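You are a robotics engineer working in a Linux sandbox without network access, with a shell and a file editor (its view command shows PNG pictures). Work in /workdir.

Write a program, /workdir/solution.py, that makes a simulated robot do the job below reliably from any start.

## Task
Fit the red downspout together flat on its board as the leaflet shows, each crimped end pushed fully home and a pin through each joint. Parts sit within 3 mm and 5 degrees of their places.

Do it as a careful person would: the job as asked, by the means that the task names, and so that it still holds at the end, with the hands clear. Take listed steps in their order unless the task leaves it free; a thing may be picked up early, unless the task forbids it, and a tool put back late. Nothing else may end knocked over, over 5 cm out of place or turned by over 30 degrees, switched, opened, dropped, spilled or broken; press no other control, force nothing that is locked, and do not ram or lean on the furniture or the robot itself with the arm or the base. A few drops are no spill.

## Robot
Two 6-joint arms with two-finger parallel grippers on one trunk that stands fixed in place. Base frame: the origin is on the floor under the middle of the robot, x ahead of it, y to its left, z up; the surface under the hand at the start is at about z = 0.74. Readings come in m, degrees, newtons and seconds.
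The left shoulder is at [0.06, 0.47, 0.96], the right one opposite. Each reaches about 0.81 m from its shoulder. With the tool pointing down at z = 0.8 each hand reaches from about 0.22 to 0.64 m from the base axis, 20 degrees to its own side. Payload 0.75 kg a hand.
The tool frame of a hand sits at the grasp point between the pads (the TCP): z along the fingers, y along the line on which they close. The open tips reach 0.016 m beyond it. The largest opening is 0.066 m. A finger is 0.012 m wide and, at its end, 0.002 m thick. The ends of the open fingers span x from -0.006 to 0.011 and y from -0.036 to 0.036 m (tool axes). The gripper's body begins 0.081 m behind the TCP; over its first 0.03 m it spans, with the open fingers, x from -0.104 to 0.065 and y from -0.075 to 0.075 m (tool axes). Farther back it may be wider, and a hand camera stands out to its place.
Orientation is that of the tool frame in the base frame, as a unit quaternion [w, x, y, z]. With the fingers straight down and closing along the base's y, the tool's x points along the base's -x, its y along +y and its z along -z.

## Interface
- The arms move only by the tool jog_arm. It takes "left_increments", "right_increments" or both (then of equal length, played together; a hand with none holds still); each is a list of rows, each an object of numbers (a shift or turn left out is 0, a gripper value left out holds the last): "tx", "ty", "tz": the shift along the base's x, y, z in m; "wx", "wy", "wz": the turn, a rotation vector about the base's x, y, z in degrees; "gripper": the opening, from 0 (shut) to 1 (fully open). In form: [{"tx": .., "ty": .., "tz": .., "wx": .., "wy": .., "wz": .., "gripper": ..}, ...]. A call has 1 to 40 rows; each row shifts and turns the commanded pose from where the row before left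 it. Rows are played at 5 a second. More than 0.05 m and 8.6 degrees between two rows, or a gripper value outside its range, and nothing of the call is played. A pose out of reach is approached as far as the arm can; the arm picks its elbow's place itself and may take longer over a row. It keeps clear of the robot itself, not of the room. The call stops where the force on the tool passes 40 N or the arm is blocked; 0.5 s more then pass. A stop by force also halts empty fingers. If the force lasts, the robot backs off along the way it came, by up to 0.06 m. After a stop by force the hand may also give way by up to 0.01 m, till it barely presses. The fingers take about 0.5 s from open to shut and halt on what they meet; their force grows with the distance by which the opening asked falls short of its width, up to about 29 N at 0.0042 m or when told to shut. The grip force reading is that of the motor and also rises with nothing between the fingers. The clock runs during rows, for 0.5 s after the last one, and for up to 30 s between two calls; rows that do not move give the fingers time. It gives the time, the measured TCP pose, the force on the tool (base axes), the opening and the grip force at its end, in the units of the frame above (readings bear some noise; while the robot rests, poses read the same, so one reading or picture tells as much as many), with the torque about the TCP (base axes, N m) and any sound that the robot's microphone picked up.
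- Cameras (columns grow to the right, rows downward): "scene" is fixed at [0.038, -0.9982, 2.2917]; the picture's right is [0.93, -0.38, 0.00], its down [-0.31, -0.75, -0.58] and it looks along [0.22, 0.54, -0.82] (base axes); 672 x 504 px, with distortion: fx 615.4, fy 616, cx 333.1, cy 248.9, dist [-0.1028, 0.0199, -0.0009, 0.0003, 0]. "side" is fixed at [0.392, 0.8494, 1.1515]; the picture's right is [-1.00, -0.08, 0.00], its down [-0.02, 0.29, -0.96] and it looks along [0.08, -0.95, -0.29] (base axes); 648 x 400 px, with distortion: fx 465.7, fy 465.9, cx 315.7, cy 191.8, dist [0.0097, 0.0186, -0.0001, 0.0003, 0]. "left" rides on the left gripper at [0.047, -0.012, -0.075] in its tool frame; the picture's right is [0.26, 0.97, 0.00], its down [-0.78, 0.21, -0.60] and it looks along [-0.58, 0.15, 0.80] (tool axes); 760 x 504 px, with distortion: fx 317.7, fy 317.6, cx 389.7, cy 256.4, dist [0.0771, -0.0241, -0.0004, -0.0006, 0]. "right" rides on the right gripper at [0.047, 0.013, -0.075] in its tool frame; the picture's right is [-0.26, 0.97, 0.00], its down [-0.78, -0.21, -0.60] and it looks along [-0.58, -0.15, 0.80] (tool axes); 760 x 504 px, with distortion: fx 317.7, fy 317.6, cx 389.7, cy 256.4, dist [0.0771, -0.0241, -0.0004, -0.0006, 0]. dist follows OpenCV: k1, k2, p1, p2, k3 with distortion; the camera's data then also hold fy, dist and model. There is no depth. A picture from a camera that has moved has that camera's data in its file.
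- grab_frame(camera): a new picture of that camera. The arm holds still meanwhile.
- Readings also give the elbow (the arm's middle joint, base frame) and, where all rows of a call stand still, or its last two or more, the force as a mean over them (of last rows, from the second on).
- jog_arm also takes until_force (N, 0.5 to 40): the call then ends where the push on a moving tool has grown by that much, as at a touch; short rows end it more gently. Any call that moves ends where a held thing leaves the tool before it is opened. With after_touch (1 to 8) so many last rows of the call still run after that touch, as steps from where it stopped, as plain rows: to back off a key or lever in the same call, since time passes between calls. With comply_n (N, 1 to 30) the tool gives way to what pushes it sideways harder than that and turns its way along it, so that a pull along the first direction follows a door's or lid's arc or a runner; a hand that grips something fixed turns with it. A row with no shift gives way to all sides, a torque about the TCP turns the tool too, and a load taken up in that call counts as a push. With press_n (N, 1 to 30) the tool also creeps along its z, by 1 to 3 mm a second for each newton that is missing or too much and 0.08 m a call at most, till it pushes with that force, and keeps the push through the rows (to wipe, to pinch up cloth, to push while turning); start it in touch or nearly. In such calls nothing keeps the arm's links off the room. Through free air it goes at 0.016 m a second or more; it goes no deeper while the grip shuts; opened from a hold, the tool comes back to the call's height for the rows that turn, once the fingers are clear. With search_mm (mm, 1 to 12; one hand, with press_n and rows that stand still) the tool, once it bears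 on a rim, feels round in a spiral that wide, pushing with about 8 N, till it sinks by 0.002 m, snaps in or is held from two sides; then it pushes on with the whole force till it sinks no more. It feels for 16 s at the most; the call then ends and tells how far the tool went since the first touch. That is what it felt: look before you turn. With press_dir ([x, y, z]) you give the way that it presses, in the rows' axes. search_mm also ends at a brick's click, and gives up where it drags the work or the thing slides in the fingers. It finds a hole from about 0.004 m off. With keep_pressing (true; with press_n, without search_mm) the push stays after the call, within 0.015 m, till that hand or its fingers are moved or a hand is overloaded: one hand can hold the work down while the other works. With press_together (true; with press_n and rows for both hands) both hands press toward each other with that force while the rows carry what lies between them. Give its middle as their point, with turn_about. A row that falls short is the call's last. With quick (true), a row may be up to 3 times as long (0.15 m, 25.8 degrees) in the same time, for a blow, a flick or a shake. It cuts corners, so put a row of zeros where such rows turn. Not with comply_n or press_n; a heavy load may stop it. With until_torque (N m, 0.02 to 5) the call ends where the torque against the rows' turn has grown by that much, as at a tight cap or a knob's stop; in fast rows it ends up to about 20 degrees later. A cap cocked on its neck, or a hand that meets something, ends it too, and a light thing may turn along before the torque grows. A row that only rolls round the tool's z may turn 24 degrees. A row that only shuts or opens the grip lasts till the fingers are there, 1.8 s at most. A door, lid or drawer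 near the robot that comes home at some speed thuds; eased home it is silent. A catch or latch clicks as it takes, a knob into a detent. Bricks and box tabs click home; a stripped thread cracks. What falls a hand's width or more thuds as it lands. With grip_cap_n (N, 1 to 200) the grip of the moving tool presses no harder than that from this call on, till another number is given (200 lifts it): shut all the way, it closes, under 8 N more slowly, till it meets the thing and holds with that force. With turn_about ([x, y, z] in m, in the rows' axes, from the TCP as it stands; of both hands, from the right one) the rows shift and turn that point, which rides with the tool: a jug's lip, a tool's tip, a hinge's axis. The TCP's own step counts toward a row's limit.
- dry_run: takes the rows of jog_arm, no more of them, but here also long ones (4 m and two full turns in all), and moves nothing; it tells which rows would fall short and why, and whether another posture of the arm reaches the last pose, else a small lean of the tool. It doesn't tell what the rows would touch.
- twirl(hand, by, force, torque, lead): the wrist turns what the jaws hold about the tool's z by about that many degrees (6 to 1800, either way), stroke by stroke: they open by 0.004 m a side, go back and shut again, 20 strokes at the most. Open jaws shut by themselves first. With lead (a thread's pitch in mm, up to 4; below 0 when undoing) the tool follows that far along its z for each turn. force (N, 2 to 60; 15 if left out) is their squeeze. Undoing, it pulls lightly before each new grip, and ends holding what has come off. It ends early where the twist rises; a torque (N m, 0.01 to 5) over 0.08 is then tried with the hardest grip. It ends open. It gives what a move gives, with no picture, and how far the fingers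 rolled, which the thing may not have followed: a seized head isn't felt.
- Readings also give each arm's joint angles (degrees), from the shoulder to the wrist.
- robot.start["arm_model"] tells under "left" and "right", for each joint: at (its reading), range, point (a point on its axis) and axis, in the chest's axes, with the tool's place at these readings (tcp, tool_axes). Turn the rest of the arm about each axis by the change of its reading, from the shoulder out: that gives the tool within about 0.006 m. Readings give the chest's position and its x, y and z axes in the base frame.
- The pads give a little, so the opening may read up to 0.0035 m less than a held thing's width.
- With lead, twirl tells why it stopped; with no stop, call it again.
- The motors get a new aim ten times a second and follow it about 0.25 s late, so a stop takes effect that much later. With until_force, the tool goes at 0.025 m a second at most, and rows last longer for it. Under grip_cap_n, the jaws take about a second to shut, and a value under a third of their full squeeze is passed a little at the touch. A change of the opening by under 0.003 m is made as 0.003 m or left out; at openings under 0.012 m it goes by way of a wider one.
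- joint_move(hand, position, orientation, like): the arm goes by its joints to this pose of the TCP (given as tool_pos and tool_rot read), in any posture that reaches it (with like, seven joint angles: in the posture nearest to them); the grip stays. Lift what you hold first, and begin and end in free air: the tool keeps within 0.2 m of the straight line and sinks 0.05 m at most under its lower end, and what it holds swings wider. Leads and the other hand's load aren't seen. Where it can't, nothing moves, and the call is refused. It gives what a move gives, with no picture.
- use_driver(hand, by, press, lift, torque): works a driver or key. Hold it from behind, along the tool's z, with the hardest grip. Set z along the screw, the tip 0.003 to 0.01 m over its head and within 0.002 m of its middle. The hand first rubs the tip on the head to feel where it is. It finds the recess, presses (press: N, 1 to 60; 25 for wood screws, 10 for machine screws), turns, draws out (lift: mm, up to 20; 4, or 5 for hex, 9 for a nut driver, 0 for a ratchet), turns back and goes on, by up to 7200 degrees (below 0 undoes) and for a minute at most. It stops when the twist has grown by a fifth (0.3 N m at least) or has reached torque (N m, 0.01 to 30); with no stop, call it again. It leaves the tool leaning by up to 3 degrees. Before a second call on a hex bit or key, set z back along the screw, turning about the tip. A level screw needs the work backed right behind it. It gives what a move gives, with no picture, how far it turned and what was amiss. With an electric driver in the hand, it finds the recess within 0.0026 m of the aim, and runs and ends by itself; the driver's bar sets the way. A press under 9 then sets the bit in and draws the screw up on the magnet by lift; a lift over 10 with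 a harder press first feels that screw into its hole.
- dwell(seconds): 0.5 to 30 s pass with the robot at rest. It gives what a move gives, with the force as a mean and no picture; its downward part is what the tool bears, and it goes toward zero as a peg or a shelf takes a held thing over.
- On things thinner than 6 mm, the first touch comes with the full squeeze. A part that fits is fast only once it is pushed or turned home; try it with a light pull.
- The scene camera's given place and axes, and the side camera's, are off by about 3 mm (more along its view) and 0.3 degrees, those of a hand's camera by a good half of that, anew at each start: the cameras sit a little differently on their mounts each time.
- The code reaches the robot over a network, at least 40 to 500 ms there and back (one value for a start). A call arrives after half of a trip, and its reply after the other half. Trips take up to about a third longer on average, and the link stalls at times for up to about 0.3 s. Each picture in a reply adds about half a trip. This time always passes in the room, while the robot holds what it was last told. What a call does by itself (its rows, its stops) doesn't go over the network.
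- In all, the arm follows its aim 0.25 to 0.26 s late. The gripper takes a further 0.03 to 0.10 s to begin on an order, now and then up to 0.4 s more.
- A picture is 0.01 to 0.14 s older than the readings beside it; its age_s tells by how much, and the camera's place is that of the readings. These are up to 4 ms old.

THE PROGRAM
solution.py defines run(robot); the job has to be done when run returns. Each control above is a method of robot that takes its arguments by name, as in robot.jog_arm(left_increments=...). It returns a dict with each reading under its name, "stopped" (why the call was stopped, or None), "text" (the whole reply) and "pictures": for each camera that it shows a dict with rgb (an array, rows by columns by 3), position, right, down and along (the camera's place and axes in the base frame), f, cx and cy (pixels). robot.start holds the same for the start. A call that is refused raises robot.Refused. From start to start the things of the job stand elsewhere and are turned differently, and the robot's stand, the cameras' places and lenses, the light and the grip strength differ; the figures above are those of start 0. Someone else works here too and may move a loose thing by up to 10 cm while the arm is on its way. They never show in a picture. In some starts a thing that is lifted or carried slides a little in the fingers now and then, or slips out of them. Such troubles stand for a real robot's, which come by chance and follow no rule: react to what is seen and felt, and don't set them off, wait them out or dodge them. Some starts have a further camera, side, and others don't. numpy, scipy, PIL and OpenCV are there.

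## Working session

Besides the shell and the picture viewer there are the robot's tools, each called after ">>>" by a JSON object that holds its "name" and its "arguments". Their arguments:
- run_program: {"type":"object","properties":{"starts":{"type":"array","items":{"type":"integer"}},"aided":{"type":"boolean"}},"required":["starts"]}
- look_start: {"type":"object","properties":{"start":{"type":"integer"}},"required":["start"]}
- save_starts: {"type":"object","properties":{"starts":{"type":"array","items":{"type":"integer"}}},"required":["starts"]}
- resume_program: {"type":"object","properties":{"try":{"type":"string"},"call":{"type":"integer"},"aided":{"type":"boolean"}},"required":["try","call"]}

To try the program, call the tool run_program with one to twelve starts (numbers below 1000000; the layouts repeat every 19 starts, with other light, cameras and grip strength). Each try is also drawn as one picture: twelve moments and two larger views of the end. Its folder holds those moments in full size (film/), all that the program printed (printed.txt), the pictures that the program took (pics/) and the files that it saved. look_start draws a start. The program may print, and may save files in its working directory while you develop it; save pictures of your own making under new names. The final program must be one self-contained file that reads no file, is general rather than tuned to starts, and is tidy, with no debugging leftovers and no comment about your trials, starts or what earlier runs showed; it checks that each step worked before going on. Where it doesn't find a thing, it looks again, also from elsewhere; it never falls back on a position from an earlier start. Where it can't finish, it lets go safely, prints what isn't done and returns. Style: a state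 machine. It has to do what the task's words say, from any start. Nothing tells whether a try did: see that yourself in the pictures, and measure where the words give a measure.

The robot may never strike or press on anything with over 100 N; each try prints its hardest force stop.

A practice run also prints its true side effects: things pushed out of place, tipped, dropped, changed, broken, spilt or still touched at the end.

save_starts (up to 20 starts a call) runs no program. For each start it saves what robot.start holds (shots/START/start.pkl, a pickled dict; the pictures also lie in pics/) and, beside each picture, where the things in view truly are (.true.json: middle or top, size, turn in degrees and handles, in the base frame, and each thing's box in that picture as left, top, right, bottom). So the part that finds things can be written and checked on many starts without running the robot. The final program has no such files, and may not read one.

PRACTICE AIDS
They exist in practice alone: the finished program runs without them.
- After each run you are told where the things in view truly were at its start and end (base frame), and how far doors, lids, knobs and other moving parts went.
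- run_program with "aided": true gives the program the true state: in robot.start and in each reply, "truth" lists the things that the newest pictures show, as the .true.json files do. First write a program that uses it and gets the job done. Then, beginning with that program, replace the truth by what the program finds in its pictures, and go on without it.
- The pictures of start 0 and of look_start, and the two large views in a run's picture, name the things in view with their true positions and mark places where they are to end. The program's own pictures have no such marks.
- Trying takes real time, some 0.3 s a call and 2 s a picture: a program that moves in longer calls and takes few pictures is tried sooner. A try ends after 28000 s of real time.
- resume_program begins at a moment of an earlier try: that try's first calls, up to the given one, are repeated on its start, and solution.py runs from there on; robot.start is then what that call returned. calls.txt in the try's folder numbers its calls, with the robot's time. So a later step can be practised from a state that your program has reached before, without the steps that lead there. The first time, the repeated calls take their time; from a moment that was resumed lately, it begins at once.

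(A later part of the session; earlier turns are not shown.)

```bash
cd /workdir; cat src/g_plan.py src/h_moves.py
```

```text
# ---------------------------------------------------------------- what is where

ANCHOR = 3                                                  # the long pipe, on which the leaflet builds
STEPS = [(2, 3), (1, 2), (0, 1), (4, 3), (5, 4)]            # the leaflet's order: a part, and the one it is fitted to
PIN_ORDER = [4, 3, 2, 1, 5]                                 # parts whose mouths take a pin, the far ones first
BRANCHES = [(2, 1, 0), (4, 5)]                              # the parts that hang on each end of the long pipe
LINE_UP = CRIMP + 0.012                                     # how far from home a part is set down before it is pushed in
ENTERED = CRIMP - 0.005                                     # under this gap a crimp is in its mouth


class World:
    """The board and the things on it."""

    def __init__(self, board, things):
        self.board, self.things = board, list(things)

    def without(self, *gone):
        return World(self.board, [t for t in self.things if t not in gone])

    def plus(self, *more):
        return World(self.board, self.things + list(more))

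    def clearance(self, points):
        """How far points stay from the things, from the rack and from the clutter round the board."""
        p = to_local(self.board, points)
        beside = (np.abs(p[..., :2] - RACK_PLACE[:2]) - RACK_HALF).max(-1)
        d = box_distance(beside, p[..., 2] - BOARD_Z - RACK_HEIGHT)
        inside = np.minimum(BOARD_HALF[0] - p[..., 0], BOARD_HALF[1] - np.abs(p[..., 1]))
        d = np.minimum(d, np.minimum(box_distance(inside + 0.03, p[..., 2] - BOARD_Z - 0.06), BOARD_HALF[0] + 0.1 - p[..., 0]))
        for thing in self.things:
            near = norm(points[..., :2] - to_world(thing.place, thing.middle)[:2]) < thing.reach + 0.07
            near &= points[..., 2] < TOP_Z + 0.1
            if near.any():
                d[near] = np.minimum(d[near], thing.distance(points[near]))
                if thing.pinned:
                    d[near] = np.minimum(d[near], thing.pin_distance(points[near]))
        return d

    def room(self, thing, places, lift=0.0):
        """How far a thing stays from all others at each of some places."""
        places = np.atleast_2d(places)
        points = thing.hull @ rot_z(-places[:, 2]) + np.c_[places[:, :2], np.full(len(places), lift)][:, None]
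        return self.clearance(points).min(1)

    def holds(self, thing, place):
        """How far a thing lies inside the board's edge."""
        return on_board(self.board, to_world(place, thing.hull)).min()


def home(parts, moving, fixed, gap=0.0, offset=0.0, place=None):
    """Where a part lies when it is fitted to its neighbour (at place, if given), or with a gap and an offset."""
    place = parts[fixed].place if place is None else place
    if moving < fixed:
        return compose(compose(place, [-gap, -offset, 0]), invert(parts[moving].station(parts[moving].length)))
    return compose(compose(place, parts[fixed].station(parts[fixed].length)), [gap, offset, 0])


def seam(parts, moving, fixed):
    """How the mouth of a joint stands to the shoulder of its crimp: gap, offset and kink."""
    crimp, mouth = parts[min(moving, fixed)], parts[max(moving, fixed)]
    return relative(compose(crimp.place, crimp.station(crimp.length)), mouth.place)


def assembly(parts, anchor):
    """The parts as they will lie round the long pipe at this place, and as they are lined up before."""
    places, lined_up = {ANCHOR: anchor}, []
    for moving, fixed in STEPS:
        places[moving] = home(parts, moving, fixed, place=places[fixed])
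        lined_up.append(parts[moving].at(home(parts, moving, fixed, LINE_UP, place=places[fixed])))
    return [part.at(places[i]) for i, part in enumerate(parts)], lined_up


def skew(parts, branch):
    """How far the parts of a branch lie from their places round the long pipe, at most."""
    final = assembly(parts, parts[ANCHOR].place)[0]
    lines = {i: parts[i].points([0], 0, inset=0.01) for i in branch}
    return max(norm(to_world(parts[i].place, line) - to_world(final[i].place, line)).max() for i, line in lines.items())


# ---------------------------------------------------------------- grasps

PIN_PLAY = 0.015                        # by how much the fingers open wider than a pin
PIN_OPENING = 2 * PIN_RADIUS + PIN_PLAY
FINGERTIP = np.array([[-0.003, 0, 0.016], [0.009, 0, 0.016]])
PLATFORM_FRONT, PLATFORM_TOP = 0.18, 0.825
CARRY_LIFTS = (0.028, 0.105)            # over pins and rack, and over pipes


def hand_shape(hand, pose, opening):
    """Spheres that hold the hand with a small margin, in some poses: centres, radii and the count of the fingers' spheres."""
    depth, across, outer, side = combinations([0, 0.15, 0.33, 0.55, 0.78, 1], [0, 0.5, 1], [0, 1], [-1, 1])
    low, high = FINGERTIP[0, 0] - 0.023 * depth, FINGERTIP[1, 0] + 0.017 * depth
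    fingers = np.c_[low + (high - low) * across, side * outer * (0.003 + 0.022 * depth), 0.016 - 0.076 * depth, 0.003 + 0.001 * depth]
    body = [[0, y, -0.092, 0.033] for y in np.linspace(-0.052, 0.052, 5)] + [[0, 0, z, 0.043] for z in (-0.13, -0.165, -0.2)]
    cameras = [[0.055, -0.013 * hand.sign, -0.085, 0.02], [-0.045, 0, -0.125, 0.03],
               [-0.08, -0.008, -0.113, 0.033], [-0.08, 0.008, -0.113, 0.033]]
    shape = np.r_[fingers, body, cameras, hand.load]
    spread = np.outer(np.r_[side, np.zeros(len(shape) - len(side))], [0, 0.5, 0])
    centres = shape[:, :3] + np.asarray(opening)[..., None, None] * spread
    return pose[0][..., None, :] + centres @ np.swapaxes(pose[1], -1, -2), shape[:, 3], len(fingers)


def hand_room(hand, pose, opening, world):
    """How far the hand stays from everything, in each of some poses; only the fingers may touch the board."""
    points, radii, fingers = hand_shape(hand, pose, opening)
    over_board = (points[..., fingers:, 2] - radii[fingers:]).min(-1) - BOARD_Z
    return np.minimum((world.clearance(points) - radii).min(-1), over_board)


def platform_room(hand, q, opening):
    """How far the hand stays from the robot's own platform, as the robot reckons it."""
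    points, radii, _ = hand_shape(hand, hand.read_pose(q), opening)
    return (box_distance(points[..., 0] - PLATFORM_FRONT, points[..., 2] - PLATFORM_TOP) - radii).min(-1)


def pose_cost(hand, poses, opening, world):
    """For rows of poses that the hand passes in turn: a cost that grows near limits and things, infinite if it cannot."""
    q = hand.joints(poses)
    leeway = np.where(np.abs(np.diff(q, axis=1)).max((1, 2), initial=0) < 40, hand.leeway(q).min(1), -1)
    room = np.full(len(q), -1.0)
    good = leeway > 0
    opening = np.broadcast_to(opening, len(q))[good, None]
    room[good] = np.minimum(hand_room(hand, (poses[0][good], poses[1][good]), opening, world),
                            platform_room(hand, q[good], opening)).min(1, initial=1)
    failures = sum((np.abs(q - failed).max(2) < 6).any(1) for failed in hand.shunned)
    return np.where(room > 0, 1.5 * np.exp(-np.abs(leeway) / 3) + 2 * np.exp(-np.abs(room) / 0.005) + 3 * failures, np.inf)


def tool_poses(grasp, places, lifts):
    """The tool's poses for each of some grasps (rows) of a thing at some places and lifts (columns)."""
    places, lifts = np.broadcast_arrays(np.atleast_2d(places), np.reshape(lifts, (-1, 1)))
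    turn = rot_z(places[:, 2])
    return apply(turn, grasp[0][:, None]) + np.c_[places[:, :2], lifts[:, 0]], turn @ grasp[1][:, None]


class Grasps:
    """The ways in which a hand can hold a thing, with their costs. A twist is by how much the fingers turn it as they shut."""

    def __init__(self, position, rotation, cost, lean, twist, width, opening):
        self.pose = position, rotation
        self.cost, self.lean, self.twist, self.width, self.opening = np.broadcast_arrays(cost, lean, twist, width, opening)

    def columns(self):
        return (*self.pose, self.cost, self.lean, self.twist, self.width, self.opening)

    def __getitem__(self, pick):
        return Grasps(*(column[pick] for column in self.columns()))

    def __add__(self, more):
        return Grasps(*map(np.concatenate, zip(self.columns(), more.columns())))

    def taking(self):
        """The tool's poses before the fingers shut."""
        turn = rot_z(self.twist)
        return apply(turn, self.pose[0]), turn @ self.pose[1]


def part_grasps(hand, part):
    """Across the straight stretches, the tool leaning along the pipe."""
    stretch = [0.012, 0.022, BEND_END + 0.011] if part.bend else np.linspace(0.014, part.length - 0.014, int(part.length / 0.02))
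    s, lean, roll, z = combinations(stretch, [0, -12, 12, -25, 25, -35, 35, -45, 45, -53, 53, -61, 61], [0, 180], [0.056, 0.063])
    stations = np.array([part.station(a) for a in s])
    pose = np.c_[stations[:, :2], BOARD_Z + z], attitude(stations[:, 2], lean, roll)
    cost = norm(stations[:, :2] - part.middle[:2]) * 12 + np.abs(lean) / 60 + (z - 0.056) * 60
    points, radii, fingers = hand_shape(hand, pose, 2 * HALF_WIDTH)
    d = part.distance(points, np.zeros(3))
    fits = (d[:, :fingers].min(1) > -0.0008) & ((d - radii)[:, fingers:].min(1) > 0)
    return Grasps(*pose, cost, lean, 0, 2 * HALF_WIDTH, FULL_OPENING)[fits]


def body_grasps(leans, rolls, tilts, twists, plays):
    """Across a pin's body with a fingertip on the board, the tool leaning along the pin and tilted to its side."""
    lean, roll, tilt, twist, play = combinations(leans, rolls, tilts, twists, plays)
    r = rot(0, tilt) @ attitude(0, lean, roll)
    corners = FINGERTIP @ np.swapaxes(r, 1, 2)
    lowest = corners[np.arange(len(r)), corners[..., 2].argmin(1)]
    ahead = np.where(lean == 0, lowest[:, 0] - corners[..., 0].mean(1), -0.002 * np.sign(lean)) - 0.002 * (lean > 0)
    height = BOARD_Z + np.abs(np.sin(np.radians(tilt))) * 0.0095
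    position = np.c_[ahead, (PIN_Z - height) * np.tan(np.radians(tilt)), height] - lowest
    cost = np.abs(lean) / 80 + np.abs(tilt) / 10 + np.abs(twist) / 16 + (PIN_PLAY - play) * 120
    width = 2 * PIN_RADIUS
    return Grasps(position, r, cost, lean, twist, width, width + play)[play > 0.006 + np.abs(twist) * 0.0002]


def end_grasps(leans, rolls, twists, plays):
    """From a pin's button to its tip, the tool leaning across the pin."""
    lean, roll, twist, play = combinations(leans, rolls, twists, plays)
    r = attitude(90, lean, roll)
    corners = FINGERTIP @ np.swapaxes(r, 1, 2)
    slant, middle = np.radians(lean), corners.mean(1)
    ahead = (PIN_RADIUS - middle[:, 2] + corners[..., 2].min(1)) * np.tan(slant)
    position = np.c_[0 * lean + (PIN_SHANK - PIN_BUTTON) / 2, ahead - middle[:, 1], BOARD_Z - corners[..., 2].min(1)]
    length = PIN_BUTTON + PIN_BODY + PIN_SHANK
    cost = 0.9 + np.abs(lean) / 80 + np.abs(twist) / 10 + (PIN_PLAY - play) * 120
    return Grasps(position, r, cost, lean, twist, length, length + play)


PIN_LEANS = [0, -12, 12, -25, 25, -37, 37, -48, 48]
PIN_GRASPS = (body_grasps(PIN_LEANS, [0, 180], [0, -10, 10, -20, 20], [0, -14, 14, -28, 28], [PIN_PLAY, 0.009])
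              + end_grasps(PIN_LEANS, [0, 180], [0, -8, 8], [PIN_PLAY, 0.009]))
DRIVING_GRASPS = body_grasps([35, 30, 42], [180], [0], [0, -10, 10], [PIN_PLAY])     # the tip stands out on the camera's side
DRIVING_GRASPS.cost = np.abs(DRIVING_GRASPS.lean - 35) / 15 + np.abs(DRIVING_GRASPS.twist) / 12


def grasps_of(hand, thing):
    return PIN_GRASPS if isinstance(thing, Pin) else part_grasps(hand, thing)


def reach_cost(hand, thing, place, grasps, world, taking=True):
    """What it costs to come down round a thing at a place with the open hand, for each grasp."""
    poses = tool_poses(grasps.taking() if taking else grasps.pose, place, np.array([0, 0.5, 1]) * thing.hover)
    return pose_cost(hand, poses, grasps.opening, world)


# ---------------------------------------------------------------- planning

class Carry:
    """A hand takes a thing and brings it through some places, at a lift."""

    def __init__(self, hand, thing, grasp, places, lift, cost):
        self.hand, self.thing, self.grasp, self.places, self.lift, self.cost = hand, thing, grasp, places, lift, cost

    def passes(self, world):
        """Whether the move is clear of the things of a world."""
        ends = [reach_cost(self.hand, self.thing, self.places[0], self.grasp, world, False),
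                reach_cost(self.hand, self.thing, self.places[-1], self.grasp, world, False),
                pose_cost(self.hand, tool_poses(self.grasp.pose, self.places, self.lift), self.grasp.width, world)]
        return np.isfinite(ends).all() and world.room(self.thing, self.places, self.lift).min() > 0.008


def track(thing, stops):
    """Places a few centimetres or degrees apart, on which a thing's middle goes straight from stop to stop."""
    middles = [compose(stop, thing.middle) for stop in stops]
    places = [stops[0]]
    for a, b in zip(middles, middles[1:]):
        count = 1 + int(max(norm(b[:2] - a[:2]) / 0.015, abs(b[2] - a[2]) / 8))
        places += [compose(a + (b - a) * (k + 1) / count, -thing.middle) for k in range(count)]
    return np.array(places)


def tracks(thing, start, goal, world):
    """Ways for a thing between two places that are clear of all others, with their lifts and costs, the low ones first."""
    turn = wrap(goal[2] - start[2])
    ends = [np.r_[goal[:2], start[2] + t] for t in (turn, turn - 360 * np.sign(turn)) if abs(t) < 250]
    margin = min(0.012, world.room(thing, [start, goal], CARRY_LIFTS[0]).min() - 0.001)
    a, b = to_world(start, thing.middle), to_world(goal, thing.middle)
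    detours = sorted(itertools.product([0.5, 0.15, 0.85], [0, -0.04, 0.04, -0.08, 0.08, -0.13, 0.13], [0, -0.06, 0.06], [0.5, 0, 1]),
                     key=lambda d: np.hypot(d[1], d[2]))
    for lift, extra, ways in ((CARRY_LIFTS[0], 0, detours), (CARRY_LIFTS[1], 3, detours[:1])):
        for end in ends:
            found = 0
            for share, dx, dy, turned in ways:
                via = compose(a + (b - a) * share + [dx, dy, start[2] + (end[2] - start[2]) * turned], -thing.middle)
                places = track(thing, [start, via, end])
                if world.room(thing, places, lift).min() > margin and min(
                        on_board(world.board, compose(p, thing.middle)) for p in places) > 0.02:
                    yield places, lift, extra + 5 * np.hypot(dx, dy)
                    found += 1
                    if found == 4:
                        break


def plan_carry(hands, thing, goal, world, taking=None):
    """The best way to bring a thing to a goal in one grasp, or None. taking keeps each hand's costs at the start."""
    world, taking, best = world.without(thing), {} if taking is None else taking, None
    usable = []
    for hand in hands if world.room(thing, thing.place) > -0.004 else ():       # not while it sticks in another part
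        if hand not in taking:
            grasps = grasps_of(hand, thing)
            cost = grasps.cost + reach_cost(hand, thing, thing.place, grasps, world)
            taking[hand] = grasps[np.isfinite(cost)], cost[np.isfinite(cost)]
        grasps, cost = taking[hand]
        cost = cost + reach_cost(hand, thing, goal, grasps, world, False)
        order = np.argsort(cost)[:min(12, np.isfinite(cost).sum())]
        if len(order):
            usable.append((hand, grasps[order], cost[order]))
    for places, lift, extra in tracks(thing, thing.place, goal, world) if usable else ():
        if best and best.cost < extra + 1 + min(cost[0] for _, _, cost in usable):
            break
        for hand, grasps, cost in usable:
            total = extra + cost + 0.5 * pose_cost(hand, tool_poses(grasps.pose, places, lift), grasps.width, world)
            k = total.argmin()
            if total[k] < (best.cost if best else np.inf):
                best = Carry(hand, thing, grasps[[k]], places, lift, total[k])
    return best


def plan_push(hands, part, start, goal, world, crimp_first, riders=()):
    """The best way to slide a part into a joint, or None. The fingers guide it best on the stretch that goes first.
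    Riders are the parts that hang on it and go along."""
    world, best = world.without(part), None
    leading = along(part.station(part.length * crimp_first)[2])
    for hand in hands:
        grasps = part_grasps(hand, part)
        cost = grasps.cost + 4 * np.abs(grasps.pose[1][..., 1] @ leading)
        cost += reach_cost(hand, part, start, grasps, world) + reach_cost(hand, part, goal, grasps, world.without(*riders))
        if cost.min() < (best.cost if best else np.inf):
            best = Carry(hand, part, grasps[[cost.argmin()]], np.array([start, goal]), 0.0, cost.min())
    return best


def free_places(thing, world, reserved, yaw):
    """Places where a thing can be put aside, clear of the reserved things too; those near it and near the yaw first."""
    x, y, turn = combinations(np.arange(-0.14, 0.13, 0.025), np.arange(-0.4, 0.41, 0.025), np.arange(0, 360, 20))
    middles = to_world(world.board, np.c_[x, y, turn])
    places = middles - np.c_[apply(rot_z(turn), thing.middle)[:, :2], 0 * turn]
    far = norm(middles[:, :2] - to_world(thing.place, thing.middle)[:2])
    places = places[np.argsort(far + np.abs(wrap(turn - yaw)) * 0.0005)]
    world = world.without(thing).plus(*reserved)
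    tight = []
    for some in np.array_split(places, 40):
        room = world.room(thing, some)
        tight += [place for place in some[(room > 0.014) & (room <= 0.028)]]
        yield from (place for place in some[room > 0.028] if world.holds(thing, place) > 0.015)
    yield from (place for place in tight if world.holds(thing, place) > 0.005)


def plan_aside(hands, thing, world, reserved, suits, yaw=None, tries=250):
    """A move of a thing to a free place that suits, or None."""
    taking, best, left = {}, None, tries
    for place in free_places(thing, world, reserved, thing.place[2] if yaw is None else yaw):
        if len(taking) == len(hands) and not any(len(cost) for _, cost in taking.values()) or left <= 0:
            break
        left -= 0.1
        worth = suits(place)
        if np.isfinite(worth):
            move = plan_carry(hands, thing, place, world, taking)
            left -= 1
            if move and (best is None or move.cost + worth < best[0]):
                best, left = (move.cost + worth, move), min(left, 8)


def plan_fetch(hands, thing, goal, world):
    """A move that brings a thing to a goal, or to a place from which a second move does. None if there is none."""
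    move = plan_carry(hands, thing, goal, world)
    rest = world.without(thing)
    giving = [(hand, grasps_of(hand, thing)) for hand in hands]
    giving = [(hand, grasps[np.isfinite(reach_cost(hand, thing, goal, grasps, rest, False))]) for hand, grasps in giving]
    if move and move.lift == CARRY_LIFTS[0] or not any(len(grasps.cost) for _, grasps in giving):
        return move

    def suits(place):
        if not any(np.isfinite(reach_cost(hand, thing, place, grasps, rest)).any() for hand, grasps in giving):
            return np.inf
        onward = plan_carry(hands, thing.at(place), goal, rest)
        return onward.cost if onward else np.inf

    return move or plan_aside(hands, thing, world, [], suits, goal[2])


def pin_poses(grasp, hole, yaws, depths):
    """The tool's poses with a pin in this grasp upright over a hole, for each yaw (rows) and depth of its tip (columns)."""
    upright = rot_z(np.asarray(yaws, float))[:, None] @ rot_y(90) @ rot(0, 180)
    tip = hole - UP * np.reshape(depths, (-1, 1))
    return tip + upright @ (grasp[0] - [PIN_BODY / 2 + PIN_SHANK, 0, PIN_Z]), upright @ grasp[1] + np.zeros((len(tip), 1, 1))


def plan_drive(hand, part, grasp, world):
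    """The cost and yaw of the best way to push a pin in this grasp into a part's hole."""
    yaws = np.arange(0, 360, 6)
    poses = pin_poses(grasp, part.hole(), yaws, [PIN_SHANK - 0.003, 0, -0.035])
    cost = pose_cost(hand, poses, PIN_OPENING, world) + np.nan_to_num(hand.joints(poses)[:, 1, 4]) / 25
    return cost.min(), yaws[cost.argmin()]


def drive_costs(hand, part, world):
    """What pinning a part's hole costs in each of the driving grasps."""
    costs = {lean: plan_drive(hand, part, (p, r), world)[0] for lean, p, r in zip(DRIVING_GRASPS.lean, *DRIVING_GRASPS.pose)}
    return DRIVING_GRASPS.cost + [costs[lean] for lean in DRIVING_GRASPS.lean]


class Planner:
    """Decides on the next move from where the things are."""

    def __init__(self, hands, board, parts, pins):
        self.hands, self.parts, self.pins = hands, parts, pins
        self.world = World(board, parts + pins)

    def joined(self, moving, fixed):
        """Whether the crimp is in its mouth, or the two are lined up for it."""
        gap, offset, kink = seam(self.parts, moving, fixed)
        play = np.clip(gap, 0, CRIMP) / CRIMP
        return -0.006 < gap < LINE_UP + 0.02 and abs(offset) < 0.005 + 0.004 * play and abs(kink) < 7 + 10 * play

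    def fitted(self, moving, fixed):
        return self.parts[max(moving, fixed)].pinned or self.joined(moving, fixed) and seam(self.parts, moving, fixed)[0] < ENTERED

    def built(self):
        """The steps that are done as far as a crimp in its mouth."""
        return list(itertools.takewhile(lambda step: self.fitted(*step), STEPS))

    def loose(self):
        fast = [ANCHOR] + [moving for moving, _ in self.built()]
        return [part for i, part in enumerate(self.parts) if i not in fast] + self.pins

    def workable(self, anchor):
        """Whether the downspout fits on the board round the long pipe at this place, with its joints and holes in reach."""
        final, lined_up = assembly(self.parts, anchor)
        bare = World(self.world.board, [])
        if any(bare.holds(p, p.place) < 0.002 or bare.room(p, p.place) < 0.003 for p in final + lined_up):
            return False
        pushes = (plan_push(self.hands, p, p.place, final[i].place, bare, i < ANCHOR) for p, (i, _) in zip(lined_up, STEPS))
        holes = (min(drive_costs(hand, final[i], bare).min() for hand in self.hands) for i in PIN_ORDER)
        return all(pushes) and all(np.isfinite(cost) for cost in holes)

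    def site(self, thing):
        """The parts, lined up and fitted, that go in before a thing is needed."""
        final, lined_up = assembly(self.parts, self.parts[ANCHOR].place)
        order = [moving for moving, _ in STEPS]
        count = next((k for k, i in enumerate(order) if self.parts[i] is thing), len(order))
        return [final[i] for i in [ANCHOR] + order[:count]] + lined_up[len(self.built()):count]

    def making_way(self, plan, thing, depth=2):
        """The first move of a plan (a function of the world), or else a move of something that is in its way."""
        moves = plan(self.world)
        if moves or not depth:
            return moves and moves[0]
        loose = [t for t in self.loose() if t is not thing]
        moves = plan(self.world.without(*loose))
        for other in loose if moves else ():
            if any(not m.passes(World(self.world.board, [other])) for m in moves):
                move = self.put_aside(other, moves, depth - 1)
                if move:
                    return move
        return None

    def put_aside(self, thing, moves=(), depth=1, hands=None, dearest=np.inf):
        """A move that takes a thing off the site and out of the way of some moves; a pin is laid ready for use."""
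        reserved = self.site(thing) + [m.thing.at(m.places[-1]) for m in moves]
        later = self.world.without(thing, *self.parts).plus(*reserved)

        def suits(place):
            if not all(m.passes(World(self.world.board, [thing.at(place)])) for m in moves):
                return np.inf
            if isinstance(thing, Part):
                return min(reach_cost(h, thing, place, part_grasps(h, thing), later).min() for h in self.hands)
            costs = np.array([reach_cost(h, thing, place, DRIVING_GRASPS[[0]], later).min() for h in hands or self.hands])
            return costs.min() + 0.7 * np.isinf(costs).sum() if costs.min() < 1.5 else np.inf

        def plan(world):
            move = plan_aside(self.hands, thing, world, reserved, suits)
            return [move] if move and move.cost < dearest else None

        return self.making_way(plan, thing, depth)

    def lay_anchor(self):
        """A move of the long pipe towards a place where the downspout can be built."""
        pipe = self.parts[ANCHOR]
        x, y = combinations(np.arange(0.135, 0.07, -0.01), np.arange(-0.02, 0.12, 0.02))
        places = [compose(self.world.board, [a, b, -90]) for a, b in zip(x, y)]
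        bare = World(self.world.board, [pipe])
        for goal in sorted(places, key=lambda p: norm(p[:2] - pipe.place[:2])):
            if plan_push(self.hands, pipe, goal, goal, bare, True) and self.workable(goal):
                def plan(world):
                    move = plan_fetch(self.hands, pipe, goal, world) if world.without(pipe).room(pipe, goal) > 0.008 else None
                    return move and [move]

                move = self.making_way(plan, pipe)
                if move:
                    return move
        return None

    def clear_pin(self):
        """A move for a pin that lies where the downspout is built, or that would be harder to take once it is."""
        final, lined_up = assembly(self.parts, self.parts[ANCHOR].place)
        coming = [final[moving] for moving, _ in STEPS[len(self.built()):]] + lined_up[len(self.built()):]
        done = World(self.world.board, final)
        for pin in self.pins:
            later = min((PIN_GRASPS.cost + reach_cost(hand, pin, pin.place, PIN_GRASPS, done)).min() for hand in self.hands)
            if min(part.distance(to_world(pin.place, pin.hull)).min() for part in coming) < 0.008:
                later = np.inf
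            for depth in (0, 1) if later > 3 else (0,) if later > 1.2 else ():
                move = self.put_aside(pin, depth=depth, dearest=later - 0.5)
                if move:
                    return move
        return None

    def fit(self, moving, fixed):
        """The next move towards fitting a part: a Carry without lift pushes it home."""
        part, goal = self.parts[moving], home(self.parts, moving, fixed)
        start = part.place if self.joined(moving, fixed) else home(self.parts, moving, fixed, LINE_UP)
        swept = np.concatenate([to_world(place, part.hull) for place in track(part, [start, np.r_[goal[:2], start[2]]])])
        swept = swept[self.parts[fixed].distance(swept) > 0.004]
        riders = [p for i, p in enumerate(self.parts) if (i - moving) * (moving - fixed) > 0 and p not in self.loose()]

        def plan(world):
            others = World(world.board, [t for t in self.loose() if t in world.things and t is not part])
            push = plan_push(self.hands, part, start, goal, world, moving < fixed, riders)
            if not push or others.clearance(swept).min() < 0.006:
                return None
            if start is part.place:
                return [push]
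            fetch = plan_fetch(self.hands, part, start, world)
            return fetch and [fetch, push]

        return self.making_way(plan, part)

    def straighten(self, branch):
        """A push of a branch's last part to its place; the pins make the others follow."""
        *riders, last = (self.parts[i] for i in branch)
        goal = assembly(self.parts, self.parts[ANCHOR].place)[0][branch[-1]].place
        return plan_push(self.hands, last, last.place, goal, self.world, branch[-1] < ANCHOR, riders)

    def pin(self, index):
        """For a part's hole: a hand, a pin and a grasp to drive it with, or else a move that lays a pin ready."""
        part, best = self.parts[index], (np.inf, None)
        drives = {hand: drive_costs(hand, part, self.world) for hand in self.hands}
        for (hand, drive), pin in itertools.product(drives.items(), self.pins):
            cost = drive + reach_cost(hand, pin, pin.place, DRIVING_GRASPS, self.world.without(pin))
            if cost.min() < best[0]:
                best = cost.min(), (hand, pin, DRIVING_GRASPS[[cost.argmin()]])
        able = sorted((hand for hand in self.hands if np.isfinite(drives[hand].min())), key=lambda h: drives[h].min())
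        if not able or best[0] < drives[able[0]].min() + 2.5:
            return best[1]
        pins = sorted(self.pins, key=lambda pin: norm(pin.place[:2] - able[0].shoulder[:2]))
        move = next(filter(None, (self.put_aside(pin, hands=able[:1]) for pin in pins)), best[1])
        return move or next(filter(None, (self.put_aside(pin) for pin in pins)), None)
```

```bash
cd /workdir; cat src/a_geom.py src/d_hand.py src/e_kit.py; cat dev/trace.py; tail -3 solution.py
```

```text
"""Fits the red downspout together on its board and pins its joints.

Lengths are in metres and angles in degrees. A pose is a pair (position, rotation matrix).
"""
import collections
import copy
import enum
import itertools

import cv2
import numpy as np
from scipy.spatial.transform import Rotation

# ---------------------------------------------------------------- geometry

UP = np.array([0.0, 0.0, 1.0])
DOWN = np.diag([-1.0, 1.0, -1.0])


def rot(axis, angles):
    """Rotation matrices about one of the three axes."""
    i, j = (axis + 1) % 3, (axis + 2) % 3
    c, s = np.cos(np.radians(angles)), np.sin(np.radians(angles))
    m = np.zeros(np.shape(angles) + (3, 3))
    m[..., axis, axis], m[..., i, i], m[..., j, j], m[..., j, i], m[..., i, j] = 1, c, c, s, -s
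    return m


def rot_y(angles):
    return rot(1, angles)


def rot_z(angles):
    return rot(2, angles)


def apply(matrices, vectors):
    return (matrices @ np.asarray(vectors, float)[..., None])[..., 0]


def to_matrix(turn):
    return Rotation.from_rotvec(np.array(turn, float), degrees=True).as_matrix()


def to_turn(matrix):
    return Rotation.from_matrix(matrix).as_rotvec(degrees=True)


def norm(v):
    return np.linalg.norm(v, axis=-1)


def wrap(a):
    return (a + 180) % 360 - 180


def heading(v):
    return np.degrees(np.arctan2(v[..., 1], v[..., 0]))


def along(yaw):
    return rot_z(yaw)[..., 0]


def attitude(yaw, lean=0.0, roll=0.0):
    """Fingers down, then leaning out towards yaw, then rolled about themselves."""
    return rot_z(yaw) @ rot_y(-lean) @ DOWN @ rot_z(roll)


def blend(a, b, t):
    return a[0] + (b[0] - a[0]) * t, to_matrix(to_turn(b[1] @ a[1].T) * t) @ a[1]


def between(a, b, count):
    return a[..., None, :] + (b - a)[..., None, :] * np.linspace(0, 1, count)[:, None]


def combinations(*values):
    """All combinations of some lists of numbers, as one array for each list."""
    return np.array(list(itertools.product(*values)), float).T


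# ---------------------------------------------------------------- moving the hands

ROW_KEYS = ('tx', 'ty', 'tz', 'wx', 'wy', 'wz')
NO_PUSH = np.zeros(6)
LEAST_RUN_UP = np.array([0.65, 0.25, 0.35, 0.35, 0.35, 0.4])


class Trouble(Exception):
    """A step did not work out."""


class Hand(Arm):
    """An arm with its servo: the soft joints are led through their friction and the rest is learnt as a bias."""

    def __init__(self, side, robot):
        super().__init__(side)
        self.robot = robot
        self.note(robot.start)
        self.command = self.read_pose(self.q)
        self.goal, self.bias, self.way = self.q, np.zeros(6), np.zeros(6)
        self.opening = FULL_OPENING

    def note(self, reply):
        q = np.array(reply[self.side + '_joint angles'], float)[[0, 1, 3, 4, 5, 6]]
        q[[0, 3, 5]] *= -self.sign
        finer = self.read_joints((np.array(reply[self.side + '_tool_pos']), self.read_pose(q)[1]))
        self.q = finer if np.abs(finer - q).max() < 0.5 else q
        self.width = reply[self.side + '_width']

    @property
    def pose(self):
        return self.true_pose(self.q)

    def aim(self, q, push):
        """The command under which the arm comes to q; push is the share of each joint's friction to overcome."""
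        load = 1.0 + 10.0 * norm((self.read_pose(np.r_[q[:4], 0, 0])[0] - self.shoulder)[:2])
        friction = np.array([0.3, 0.09 * load, 0.5, 0.13, 0.1, 0.33])
        p, r = self.read_pose(q + friction * push - [0, 0.15 * load, 0.5, 0, 0, 0])
        return p + self.bias[:3], r @ to_matrix(self.bias[3:])

    def play(self, rows):
        for first in range(0, len(rows), 40):
            reply = self.robot.jog_arm(**{self.side + '_increments': rows[first:first + 40]})
            self.note(reply)
            if reply['stopped'] or 'is now the measured one' in reply['text']:
                self.goal, self.command = self.q, self.aim(self.q, NO_PUSH)
                raise Trouble(f'the {self.side} hand was stopped: {reply["stopped"]}')

    def follow(self, path, pushes=None):
        """Moves along a path of joint angles, one set a row; at its end the joints are left in the middle of their play."""
        if pushes is None:
            pushes = np.tanh(np.diff([self.goal, *path], axis=0) / 0.05)
        self.way = pushes[-1]
        aims = [self.aim(q, push) for q, push in zip(path, pushes)]
        rows = []
        for aim in aims + aims[-1:] * 2 + [self.aim(path[-1], NO_PUSH)]:
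            shift, turn = aim[0] - self.command[0], to_turn(aim[1] @ self.command[1].T)
            count = 1 + int(max(norm(shift) / 0.049, norm(turn) / 8.5))
            shift, turn = (shift / count).round(4), (turn / count).round(2)         # as finely as the robot takes them
            rows += [dict(zip(ROW_KEYS, map(float, np.r_[shift, turn])))] * count
            self.command = self.command[0] + shift * count, to_matrix(turn * count) @ self.command[1]
        self.goal = path[-1]
        self.play(rows)

    def line(self, poses, speed, steady=False):
        """Moves the tool along straight lines through true poses. If steady, all joints go on the way that they came."""
        stops, last = [], self.true_pose(self.goal)
        for pose in poses:
            far = max(norm(pose[0] - last[0]), norm(to_turn(pose[1] @ last[1].T)) * 0.002)
            count = 1 + int(far / speed * 5)
            stops += [blend(last, pose, (k + 1) / count) for k in range(count)]
            last = pose
        path = self.joints(tuple(map(np.array, zip(*stops))))
        if self.leeway(path).min() < -2:
            raise Trouble(f'the {self.side} hand cannot follow a straight line there')
        self.follow(path, [self.way] * len(path) if steady else None)

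    def shift(self, by, speed):
        p, r = self.true_pose(self.goal)
        self.line([(p + by, r)], speed)

    def swing(self, stops):
        """Moves through free air by the joints, from one set of angles to the next."""
        path = []
        for a, b in zip([self.goal, *stops], stops):
            far = max(norm(self.read_pose(b)[0] - self.read_pose(a)[0]) / 0.04, np.abs(b - a).max() / 7)
            ease = np.linspace(0, 1, 3 + int(far * 1.3))[1:]
            path += [a + (b - a) * t for t in ease - np.sin(2 * np.pi * ease) / 14]
        self.follow(path)
        self.learn(0.6)

    def miss(self):
        """By how much the tool misses its goal: a shift, and a turn in its own axes."""
        goal, now = self.read_pose(self.goal), self.read_pose(self.q)
        return np.r_[goal[0] - now[0], to_turn(now[1].T @ goal[1])]

    def learn(self, gain):
        self.bias += gain * self.miss()

    def run_up(self, start, pose, onward, within, tries=3):
        """Comes from start to a pose, each joint turning the way that it will go on to onward, so that its friction
        stays the same. Corrects the bias and comes again until the tool misses by less than within."""
        first, last, beyond = (self.joints(p) for p in (start, pose, onward))
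        if self.leeway(np.array([first, last, beyond])).min() < -2:
            raise Trouble(f'the {self.side} hand does not reach there')
        way = np.sign(beyond - last)
        first = last - way * np.maximum(way * (last - first), LEAST_RUN_UP)
        for gain in (0.8, 0.5, 0.4)[:tries]:
            back, forth = between(self.goal, first, 4)[[1, 2, 3, 3]], between(first, last, 6)[1:]
            self.follow([*back, *forth], [np.tanh((first - self.goal) / 0.1)] * len(back) + [way] * len(forth))
            if norm(self.miss()[:3]) < within:
                return
            self.learn(gain)

    def trim(self, point, target, within, tries=8):
        """Lowers the tool in short steps until its point is at a target. It is steered by the wrist, which has least friction."""
        for _ in range(tries):
            p, r = self.pose
            miss = target - p - r @ point
            if norm(miss[:2]) < within and miss[2] > -0.001:
                return
            p, r = self.true_pose(self.goal)
            wrist = p - r[:, 2] * WRIST_TO_TCP
            lever = p + r @ point - wrist
            aside = np.r_[miss[:2], -lever[:2] @ miss[:2] / lever[2]]
            turn = to_matrix(0.6 * np.degrees(np.cross(lever, aside) / (lever @ lever)))
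            drop = np.clip(miss[2] - 0.6 * aside[2], -0.0015, 0.0015)
            q = self.joints((wrist + turn @ (p - wrist) + UP * drop, turn @ r))
            self.follow([q], [np.tanh((q - self.goal) / 0.05) * [1, 1, 1, 0.5, 0.5, 0.5]])

    def relax(self):
        """Takes the strain out of the joints where the hand stands."""
        self.follow([self.q], [NO_PUSH])

    def grip(self, opening):
        self.opening = opening
        self.play([{'gripper': float(min(1.0, opening / FULL_OPENING))}, {}])

    def look(self):
        return View(self, self.robot.grab_frame(camera=self.side)['pictures'][self.side])

    def own_pose(self, x, y, z, yaw, lean, roll):
        """A pose given for the left hand, mirrored for the right one."""
        return np.array([x, y * self.sign, z]), attitude(yaw * self.sign, lean, roll * self.sign)


# ---------------------------------------------------------------- the kit
# What lies flat has a place: x, y and yaw. A part's place is that of its mouth, looking down the pipe.

BOARD_HALF = np.array([0.18, 0.45])
RACK_PLACE, RACK_HALF, RACK_HEIGHT = np.array([-0.1442, -0.0544, 0.0]), np.array([0.015, 0.106]), 0.018
HALF_WIDTH, HALF_HEIGHT, CORNER = 0.0285, 0.04, 0.012       # the pipes' section
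TOP_Z = BOARD_Z + 2 * HALF_HEIGHT
CRIMP, CRIMP_STEP, CRIMP_TAPER = 0.028, 0.0011, 0.0026
BEND_START, BEND_RADIUS, BEND_ANGLE = 0.0346, 0.0615, 75.0
BEND_END = BEND_START + np.radians(BEND_ANGLE) * BEND_RADIUS
HOLE_INSET, HOLE_RADIUS, HOLE_Z = 0.015, 0.00275, TOP_Z - 0.0015
PIN_RADIUS, PIN_BODY, PIN_SHANK, PIN_BUTTON = 0.0065, 0.022, 0.015, 0.005
PIN_Z = BOARD_Z + PIN_RADIUS


def to_world(place, points):
    """Points, or places, given relative to a place; heights are kept."""
    return np.asarray(points, float) @ rot_z(place[2]).T + [place[0], place[1], 0]


def to_local(place, points):
    return (np.asarray(points, float) - [place[0], place[1], 0]) @ rot_z(place[2])


def compose(a, b):
    return to_world(a, b) + [0, 0, a[2]]


def relative(a, b):
    """Place b as seen from place a."""
    return np.r_[to_local(a, b)[:2], wrap(b[2] - a[2])]


def invert(a):
    return relative(a, np.zeros(3))


def box_distance(a, b):
    """Signed distance to a corner, from the signed distances to its two faces."""
    return np.hypot(np.maximum(a, 0), np.maximum(b, 0)) + np.minimum(np.maximum(a, b), 0)


class Thing:
    """Something that lies on the board. A grasp is a pose of the tool relative to its place."""

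    def at(self, place):
        twin = copy.copy(self)
        twin.place = place
        return twin


class Part(Thing):
    """A pipe or an elbow: length runs from the mouth to the crimp's shoulder, bend is 1 to the left."""

    hover, skim = 0.06, 0.045           # how far over its grasp the open hand looks at it, and just clears it

    def __init__(self, name, length, bend=0):
        self.name, self.length, self.bend = name, length, bend
        self.place, self.pinned = None, False
        self.reach = (length + CRIMP) / 2 + HALF_WIDTH
        self.middle = np.r_[self.points([0], 0).mean(0)[:2], 0]
        self.hull = np.concatenate([self.points([-0.016, 0.016], BOARD_Z), self.points([-HALF_WIDTH, 0, HALF_WIDTH], BOARD_Z + CORNER)])

    def station(self, s):
        """Place of the middle line at s from the mouth."""
        if not self.bend or s < BEND_START:
            return np.array([s, 0.0, 0.0])
        a = min((s - BEND_START) / BEND_RADIUS, np.radians(BEND_ANGLE))
        arc = [BEND_START + BEND_RADIUS * np.sin(a), self.bend * BEND_RADIUS * (1 - np.cos(a)), self.bend * np.degrees(a)]
        return compose(arc, [max(0.0, s - BEND_END), 0, 0])

    def distance(self, points, place=None):
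        """Signed distance of points from the part's hull."""
        p = to_local(self.place if place is None else place, points)
        s, n = p[..., 0], p[..., 1]
        if self.bend:
            x, y = s - BEND_START, BEND_RADIUS - n * self.bend
            a = np.arctan2(x, y)
            a = np.clip(np.where(a < -2.5, np.pi, a), 0, np.radians(BEND_ANGLE))
            s = BEND_START + BEND_RADIUS * a + x * np.cos(a) - y * np.sin(a)
            n = BEND_RADIUS - x * np.sin(a) - y * np.cos(a)
        beyond = s - self.length
        slim = CORNER + CRIMP_STEP * np.clip(beyond / 0.002, 0, 1) + CRIMP_TAPER * np.clip(beyond / CRIMP, 0, 1)
        height = np.abs(p[..., 2] - BOARD_Z - HALF_HEIGHT)
        section = box_distance(np.abs(n) - HALF_WIDTH + slim, height - HALF_HEIGHT + slim) - CORNER
        return box_distance(section, np.maximum(-s, beyond - CRIMP))

    def points(self, offsets, z, step=0.012, inset=0.0):
        """Points in the part's own axes on lines along it."""
        end = self.length + CRIMP - inset
        stations = [self.station(s) for s in np.linspace(inset, end, 2 + int(end / step))]
        return np.concatenate([to_world(st, [[0, n, z] for n in offsets]) for st in stations])

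    def hole(self, place=None):
        return to_world(self.place if place is None else place, [HOLE_INSET, 0, HOLE_Z])

    def pin_distance(self, points):
        """Distance of points from a pin that stands in the hole."""
        off = points - self.hole()
        return box_distance(norm(off[..., :2]) - PIN_RADIUS, np.abs(off[..., 2] - 0.015) - 0.015)


class Pin(Thing):
    """A lying pin. Its place is the middle of its body, looking towards the tip."""

    name, pinned = 'pin', False
    hover, skim = 0.04, 0.015
    reach, middle = PIN_BODY / 2 + PIN_SHANK, np.zeros(3)
    hull = np.array([[x, y, BOARD_Z] for x in (-0.011, 0, 0.011) for y in (-PIN_RADIUS, PIN_RADIUS)]
                    + [[x, 0, PIN_Z] for x in (-0.016, 0.018, 0.026)])

    def __init__(self, place):
        self.place = place

    def distance(self, points, place=None):
        p = to_local(self.place if place is None else place, points)
        x, r = p[..., 0], np.hypot(p[..., 1], p[..., 2] - PIN_Z)
        metal = box_distance(np.maximum(-x - PIN_BUTTON, x - PIN_SHANK) - PIN_BODY / 2, r - 0.0025)
        return np.minimum(box_distance(np.abs(x) - PIN_BODY / 2, r - PIN_RADIUS), metal)


def make_kit():
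    """The parts in the way that water runs through them."""
    elbow = BEND_END + 0.022
    return [Part('top elbow', elbow, 1), Part('short pipe', 0.07), Part('second elbow', elbow, -1),
            Part('long pipe', 0.17), Part('bottom elbow', elbow, -1), Part('medium pipe', 0.11)]


import builtins
def print(*a,**k):
    with open('trace.txt','a') as f: builtins.print(*a,file=f)
    if any(w in str(a[0]) for w in('TROUBLE','TRUE','Done','Not done','Last')): builtins.print(*a)
def main(robot):
    resume=RESUME
    T0=robot.truth; t00=time.time()
    class J(Job):
        G=None
        def nm(s,t): return 'p' if isinstance(t,Pin) else 'BSALCM'[s.parts.index(t)]
        def err(s,t):
            if s.G is None or not robot.truth: return ''
            T=things(robot,s.G)
            try: q=min(true_pins(T),key=lambda q:norm(q[:2]-t.place[:2])) if isinstance(t,Pin) else true_of(t,t.place,T)
            except ValueError: return s.nm(t)+'?'
            return s.nm(t)+str((relative(q,t.place)*[1e3,1e3,1]).round(1))
        def observe(s,views,th,reach=.006):
            old=[t.place for t in th]
            try: Job.observe(s,views,th,reach)
            finally: print('     seen',robot.n,*[s.err(t)+' moved'+str((relative(o,t.place)*[1e3,1e3,1]).round(1)) for t,o in zip(th,old)])
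        def sink_pin(s,part,tip,target):
            hand=s.hold[0]; f=lambda:((hand.pose[0]+hand.pose[1]@tip-target)*1e3).round(1); tr=[f()]; old=hand.shift
            def sh(*a): old(*a); tr.append(f())
            hand.shift=sh
            try: ok=Job.sink_pin(s,part,tip,target)
            finally: del hand.shift
            print('       sink',robot.n,ok,'tip',(tip*1e3).round(1),'aim',(to_local(part.place,target)[:2]*1e3-[15,0]).round(1),*tr); return ok
        def slide_home(s,moving,fixed,shut):
            hand,part,_,held=s.hold; old=hand.play; tr=[]; sg=1 if moving<fixed else -1
            nose=np.r_[part.station(part.length*(sg>0))[:2],BOARD_Z]; loc=(nose-held[0][0])@held[1][0]
            def f():
                keep=part.place; part.place=s.held_place(); g=seam(s.parts,moving,fixed); part.place=keep
                tr.append('%.1f/%.1f/%.0f/z%.1f'%((g[0]-shut)*1e3,g[1]*1e3,g[2],((hand.pose[0]+hand.pose[1]@loc)[2]-BOARD_Z)*1e3))
            def pl(r): old(r); f()
            f(); hand.play=pl
            try: Job.slide_home(s,moving,fixed,shut)
            finally: del hand.play; print('       slide',*tr)
        def straighten(s):
            hand=s.move.hand; old=hand.play; tr=[]
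            def pl(r):
                old(r)
                if s.hold and s.hold[3] is not None:
                    p=s.held_place(); g=s.move.places[-1]; m=s.move.thing.middle; tr.append(str(np.r_[(to_world(p,m)-to_world(g,m))[:2]*1e3,wrap(p[2]-g[2]),(hand.pose[0][2]-s.hold[3][0][0,2])*1e3].round(1)))
            hand.play=pl
            try: return Job.straighten(s)
            finally: del hand.play; print('       nudge',*tr)
        def take(s,hand,thing,grasp):
            held=Job.take(s,hand,thing,grasp)
            if held is not None: print('     held',robot.n,((held[0]-grasp.pose[0])[0]*1e3).round(1),to_turn(held[1][0]@grasp.pose[1][0].T).round(1),hand.width)
            return held
        def locate(s,views):
            if s.G is None and T0:
                try: s.G=anchor(views,[t for t in T0 if 'board' in t['name']][0])
                except Exception as e: print('no anchor',e)
            ok=Job.locate(s,views); keep=robot.truth
            if not s.moves: robot.truth=T0
            print('  located',ok,*[s.err(t) or s.nm(t) if t.place is not None else s.nm(t)+'-NONE' for t in s.parts+s.pins]); robot.truth=keep
            return ok
        def note_standing_pins(s,views,parts):
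            Job.note_standing_pins(s,views,parts)
            if len(s.built)==5: print('     standing',[[int(h) for h in (pin_stands(v,p) for v in views) if h is not None] for p in parts])
        def run(s,state=State.SURVEY):
            while state is not State.END:
                if state is State.DECIDE: s.save()
                else:
                    d=''
                    if state in(State.CARRY,State.PUSH,State.STRAIGHTEN):
                        m=s.move; g=m.grasp; d=f"{s.nm(m.thing)} {m.hand.side} lean{g.lean[0]:.0f} tw{g.twist[0]:.0f} tilt{np.degrees(np.arcsin(g.pose[1][0,2,1])):.0f} w{g.width[0]*1e3:.0f}/{g.opening[0]*1e3:.0f} lift{m.lift} cost{m.cost:.1f} {m.thing.place.round(3)}->{m.places[-1].round(3)}"
                    if state is State.PIN: d=f"{s.nm(s.parts[max(s.step)])} {s.move[0].side} lean{s.move[2].lean[0]:.0f} tw{s.move[2].twist[0]:.0f} {s.move[1].place.round(3)}"
                    print(f'{robot.n} [{time.time()-t00:.0f}s]',state.name,d,flush=True)
                was=state
                try: state=getattr(s,state.name.lower())()
                except (Trouble,robot.Refused) as e:
                    s.troubles.append(str(e)); print('  !! TROUBLE',robot.n,e,flush=True); state=State.RECOVER if state is not State.LEAVE else State.END
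                    if len(s.troubles)>STOP_AT: return
                if was is State.INSPECT and s.branch in s.skews:
                    fin=assembly(s.parts,s.parts[3].place)[0]; f=lambda k,fin:[s.nm(s.parts[i])+str((np.r_[(to_world(k[i].place,k[i].middle)-to_world(fin[i].place,k[i].middle))[:2]*1e3,wrap(k[i].place[2]-fin[i].place[2])]).round(1)) for i in s.branch]
                    print('     skew %.1f'%(1e3*s.skews[s.branch]),*f(s.parts,fin),'L',s.parts[3].place)
                    if robot.truth and s.G is not None:
                        robot.grab_frame(camera='scene'); T=things(robot,s.G)
                        try: k=[p.at(true_of(p,p.place,T)) for p in s.parts]; print('     true    ',*f(k,assembly(k,k[3].place)[0]),'L',k[3].place)
                        except ValueError: pass
                if was is State.MEASURE: print('     seam',*[s.nm(s.parts[i]) for i in s.step],(seam(s.parts,*s.step)*[1e3,1e3,1]).round(1),'gap %.1f'%(1e3*s.gaps.get(s.step,np.nan)))
        def save(s):
            d={k:v for k,v in s.__dict__.items() if k not in('robot','attempt','move','hold','hands','parts','pins','out','driven')}
            pickle.dump((d,[{k:v for k,v in h.__dict__.items() if k!='robot'} for h in s.hands],[(p.place,p.pinned) for p in s.parts],[p.place for p in s.pins],[h in s.out for h in s.hands]),open(f'job{robot.n+N0}.pkl','wb'))
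    j=J(robot); N0=0
    if resume:
        d,hs,ps,pins,out=pickle.load(open(f'/workdir/runs/{resume[0]}/job{resume[1]}.pkl','rb')); j.__dict__.update(d); robot.n=resume[1]; j.troubles=[]; j.gaps=d.get('gaps',d.get('measured'))
        for h,x in zip(j.hands,hs): h.__dict__.update(x)
        for p,x in zip(j.parts,ps): p.place,p.pinned=x
        j.driven=[p for p in j.parts if p.pinned]; j.pins=[Pin(p) for p in pins]; j.out=[h for h,o in zip(j.hands,out) if o]
    j.run(State.DECIDE if resume else State.SURVEY)
    robot.grab_frame(camera='scene')
    if robot.truth:
        T=things(robot,(0,np.zeros(3))); k=make_kit()
        if j.G is not None and all(q.place is not None for q in j.parts):
            for p,q in zip(k,j.parts): p.place=true_of(q,q.place,things(robot,j.G))
            print('TRUE seams',*[(seam(k,*s)*[1e3,1e3,1]).round(1) for s in STEPS])
STOP_AT=2
RESUME=None
RESUME=None
STOP_AT=2
RESUME=('039_start128',643)
```

>>> {"name": "resume_program", "arguments": {"try": "039_start128", "call": 643, "aided": true}}

```text
start 128: the program ran to its end; ended at 1519 s after 46 calls; force stops 0; side effects: none; picture: runs/040_start128/film.png
truly, at the start (base frame, m): red elbow middle [0.396, 0.36, 0.792], turned -90.0 degrees; short red pipe middle [0.495, 0.046, 0.792], turned 171.0 degrees; red elbow middle [0.584, 0.343, 0.792], turned -15.0 degrees; long red pipe middle [0.635, -0.039, 0.792], turned -90.0 degrees; red elbow middle [0.599, -0.36, 0.792], turned -90.0 degrees; medium red pipe middle [0.369, -0.365, 0.792], turned 8.0 degrees; sheet pin middle [0.5, -0.056, 0.758], turned 78.0 degrees; sheet pin middle [0.387, 0.246, 0.758], turned -140.0 degrees; sheet pin middle [0.426, 0.169, 0.758], turned -5.0 degrees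; sheet pin middle [0.403, -0.01, 0.758], turned 0.0 degrees; sheet pin middle [0.515, -0.111, 0.758], turned 6.0 degrees; downspout kit board middle [0.5, 0.0, 0.755], turned -90.0 degrees
truly, at the end (base frame, m): red elbow middle [0.466, 0.188, 0.792], turned -91.0 degrees; short red pipe middle [0.544, 0.14, 0.792], turned -16.0 degrees; red elbow middle [0.617, 0.082, 0.792], turned -16.0 degrees; long red pipe middle [0.64, -0.057, 0.792], turned -91.0 degrees; red elbow middle [0.602, -0.194, 0.792], turned -91.0 degrees; medium red pipe middle [0.503, -0.244, 0.792], turned -166.0 degrees; sheet pin middle [0.512, 0.149, 0.838], turned 100.0 degrees; sheet pin middle [0.641, 0.027, 0.838], turned 124.0 degrees; sheet pin middle [0.579, 0.13, 0.838], turned -26.0 degrees; sheet pin middle [0.638, -0.143, 0.838], turned 41.0 degrees; sheet pin middle [0.555, -0.232, 0.838], turned -149.0 degrees
Done: all five joints are pushed home and pinned; the parts lie within 2.0 mm of their places.
TRUE seams [0.7 0.3 0. ] [-0.2  0.2  0. ] [0.4 0.5 0. ] [1.2 0.2 0. ] [ 0.3 -0.5  0. ]
```

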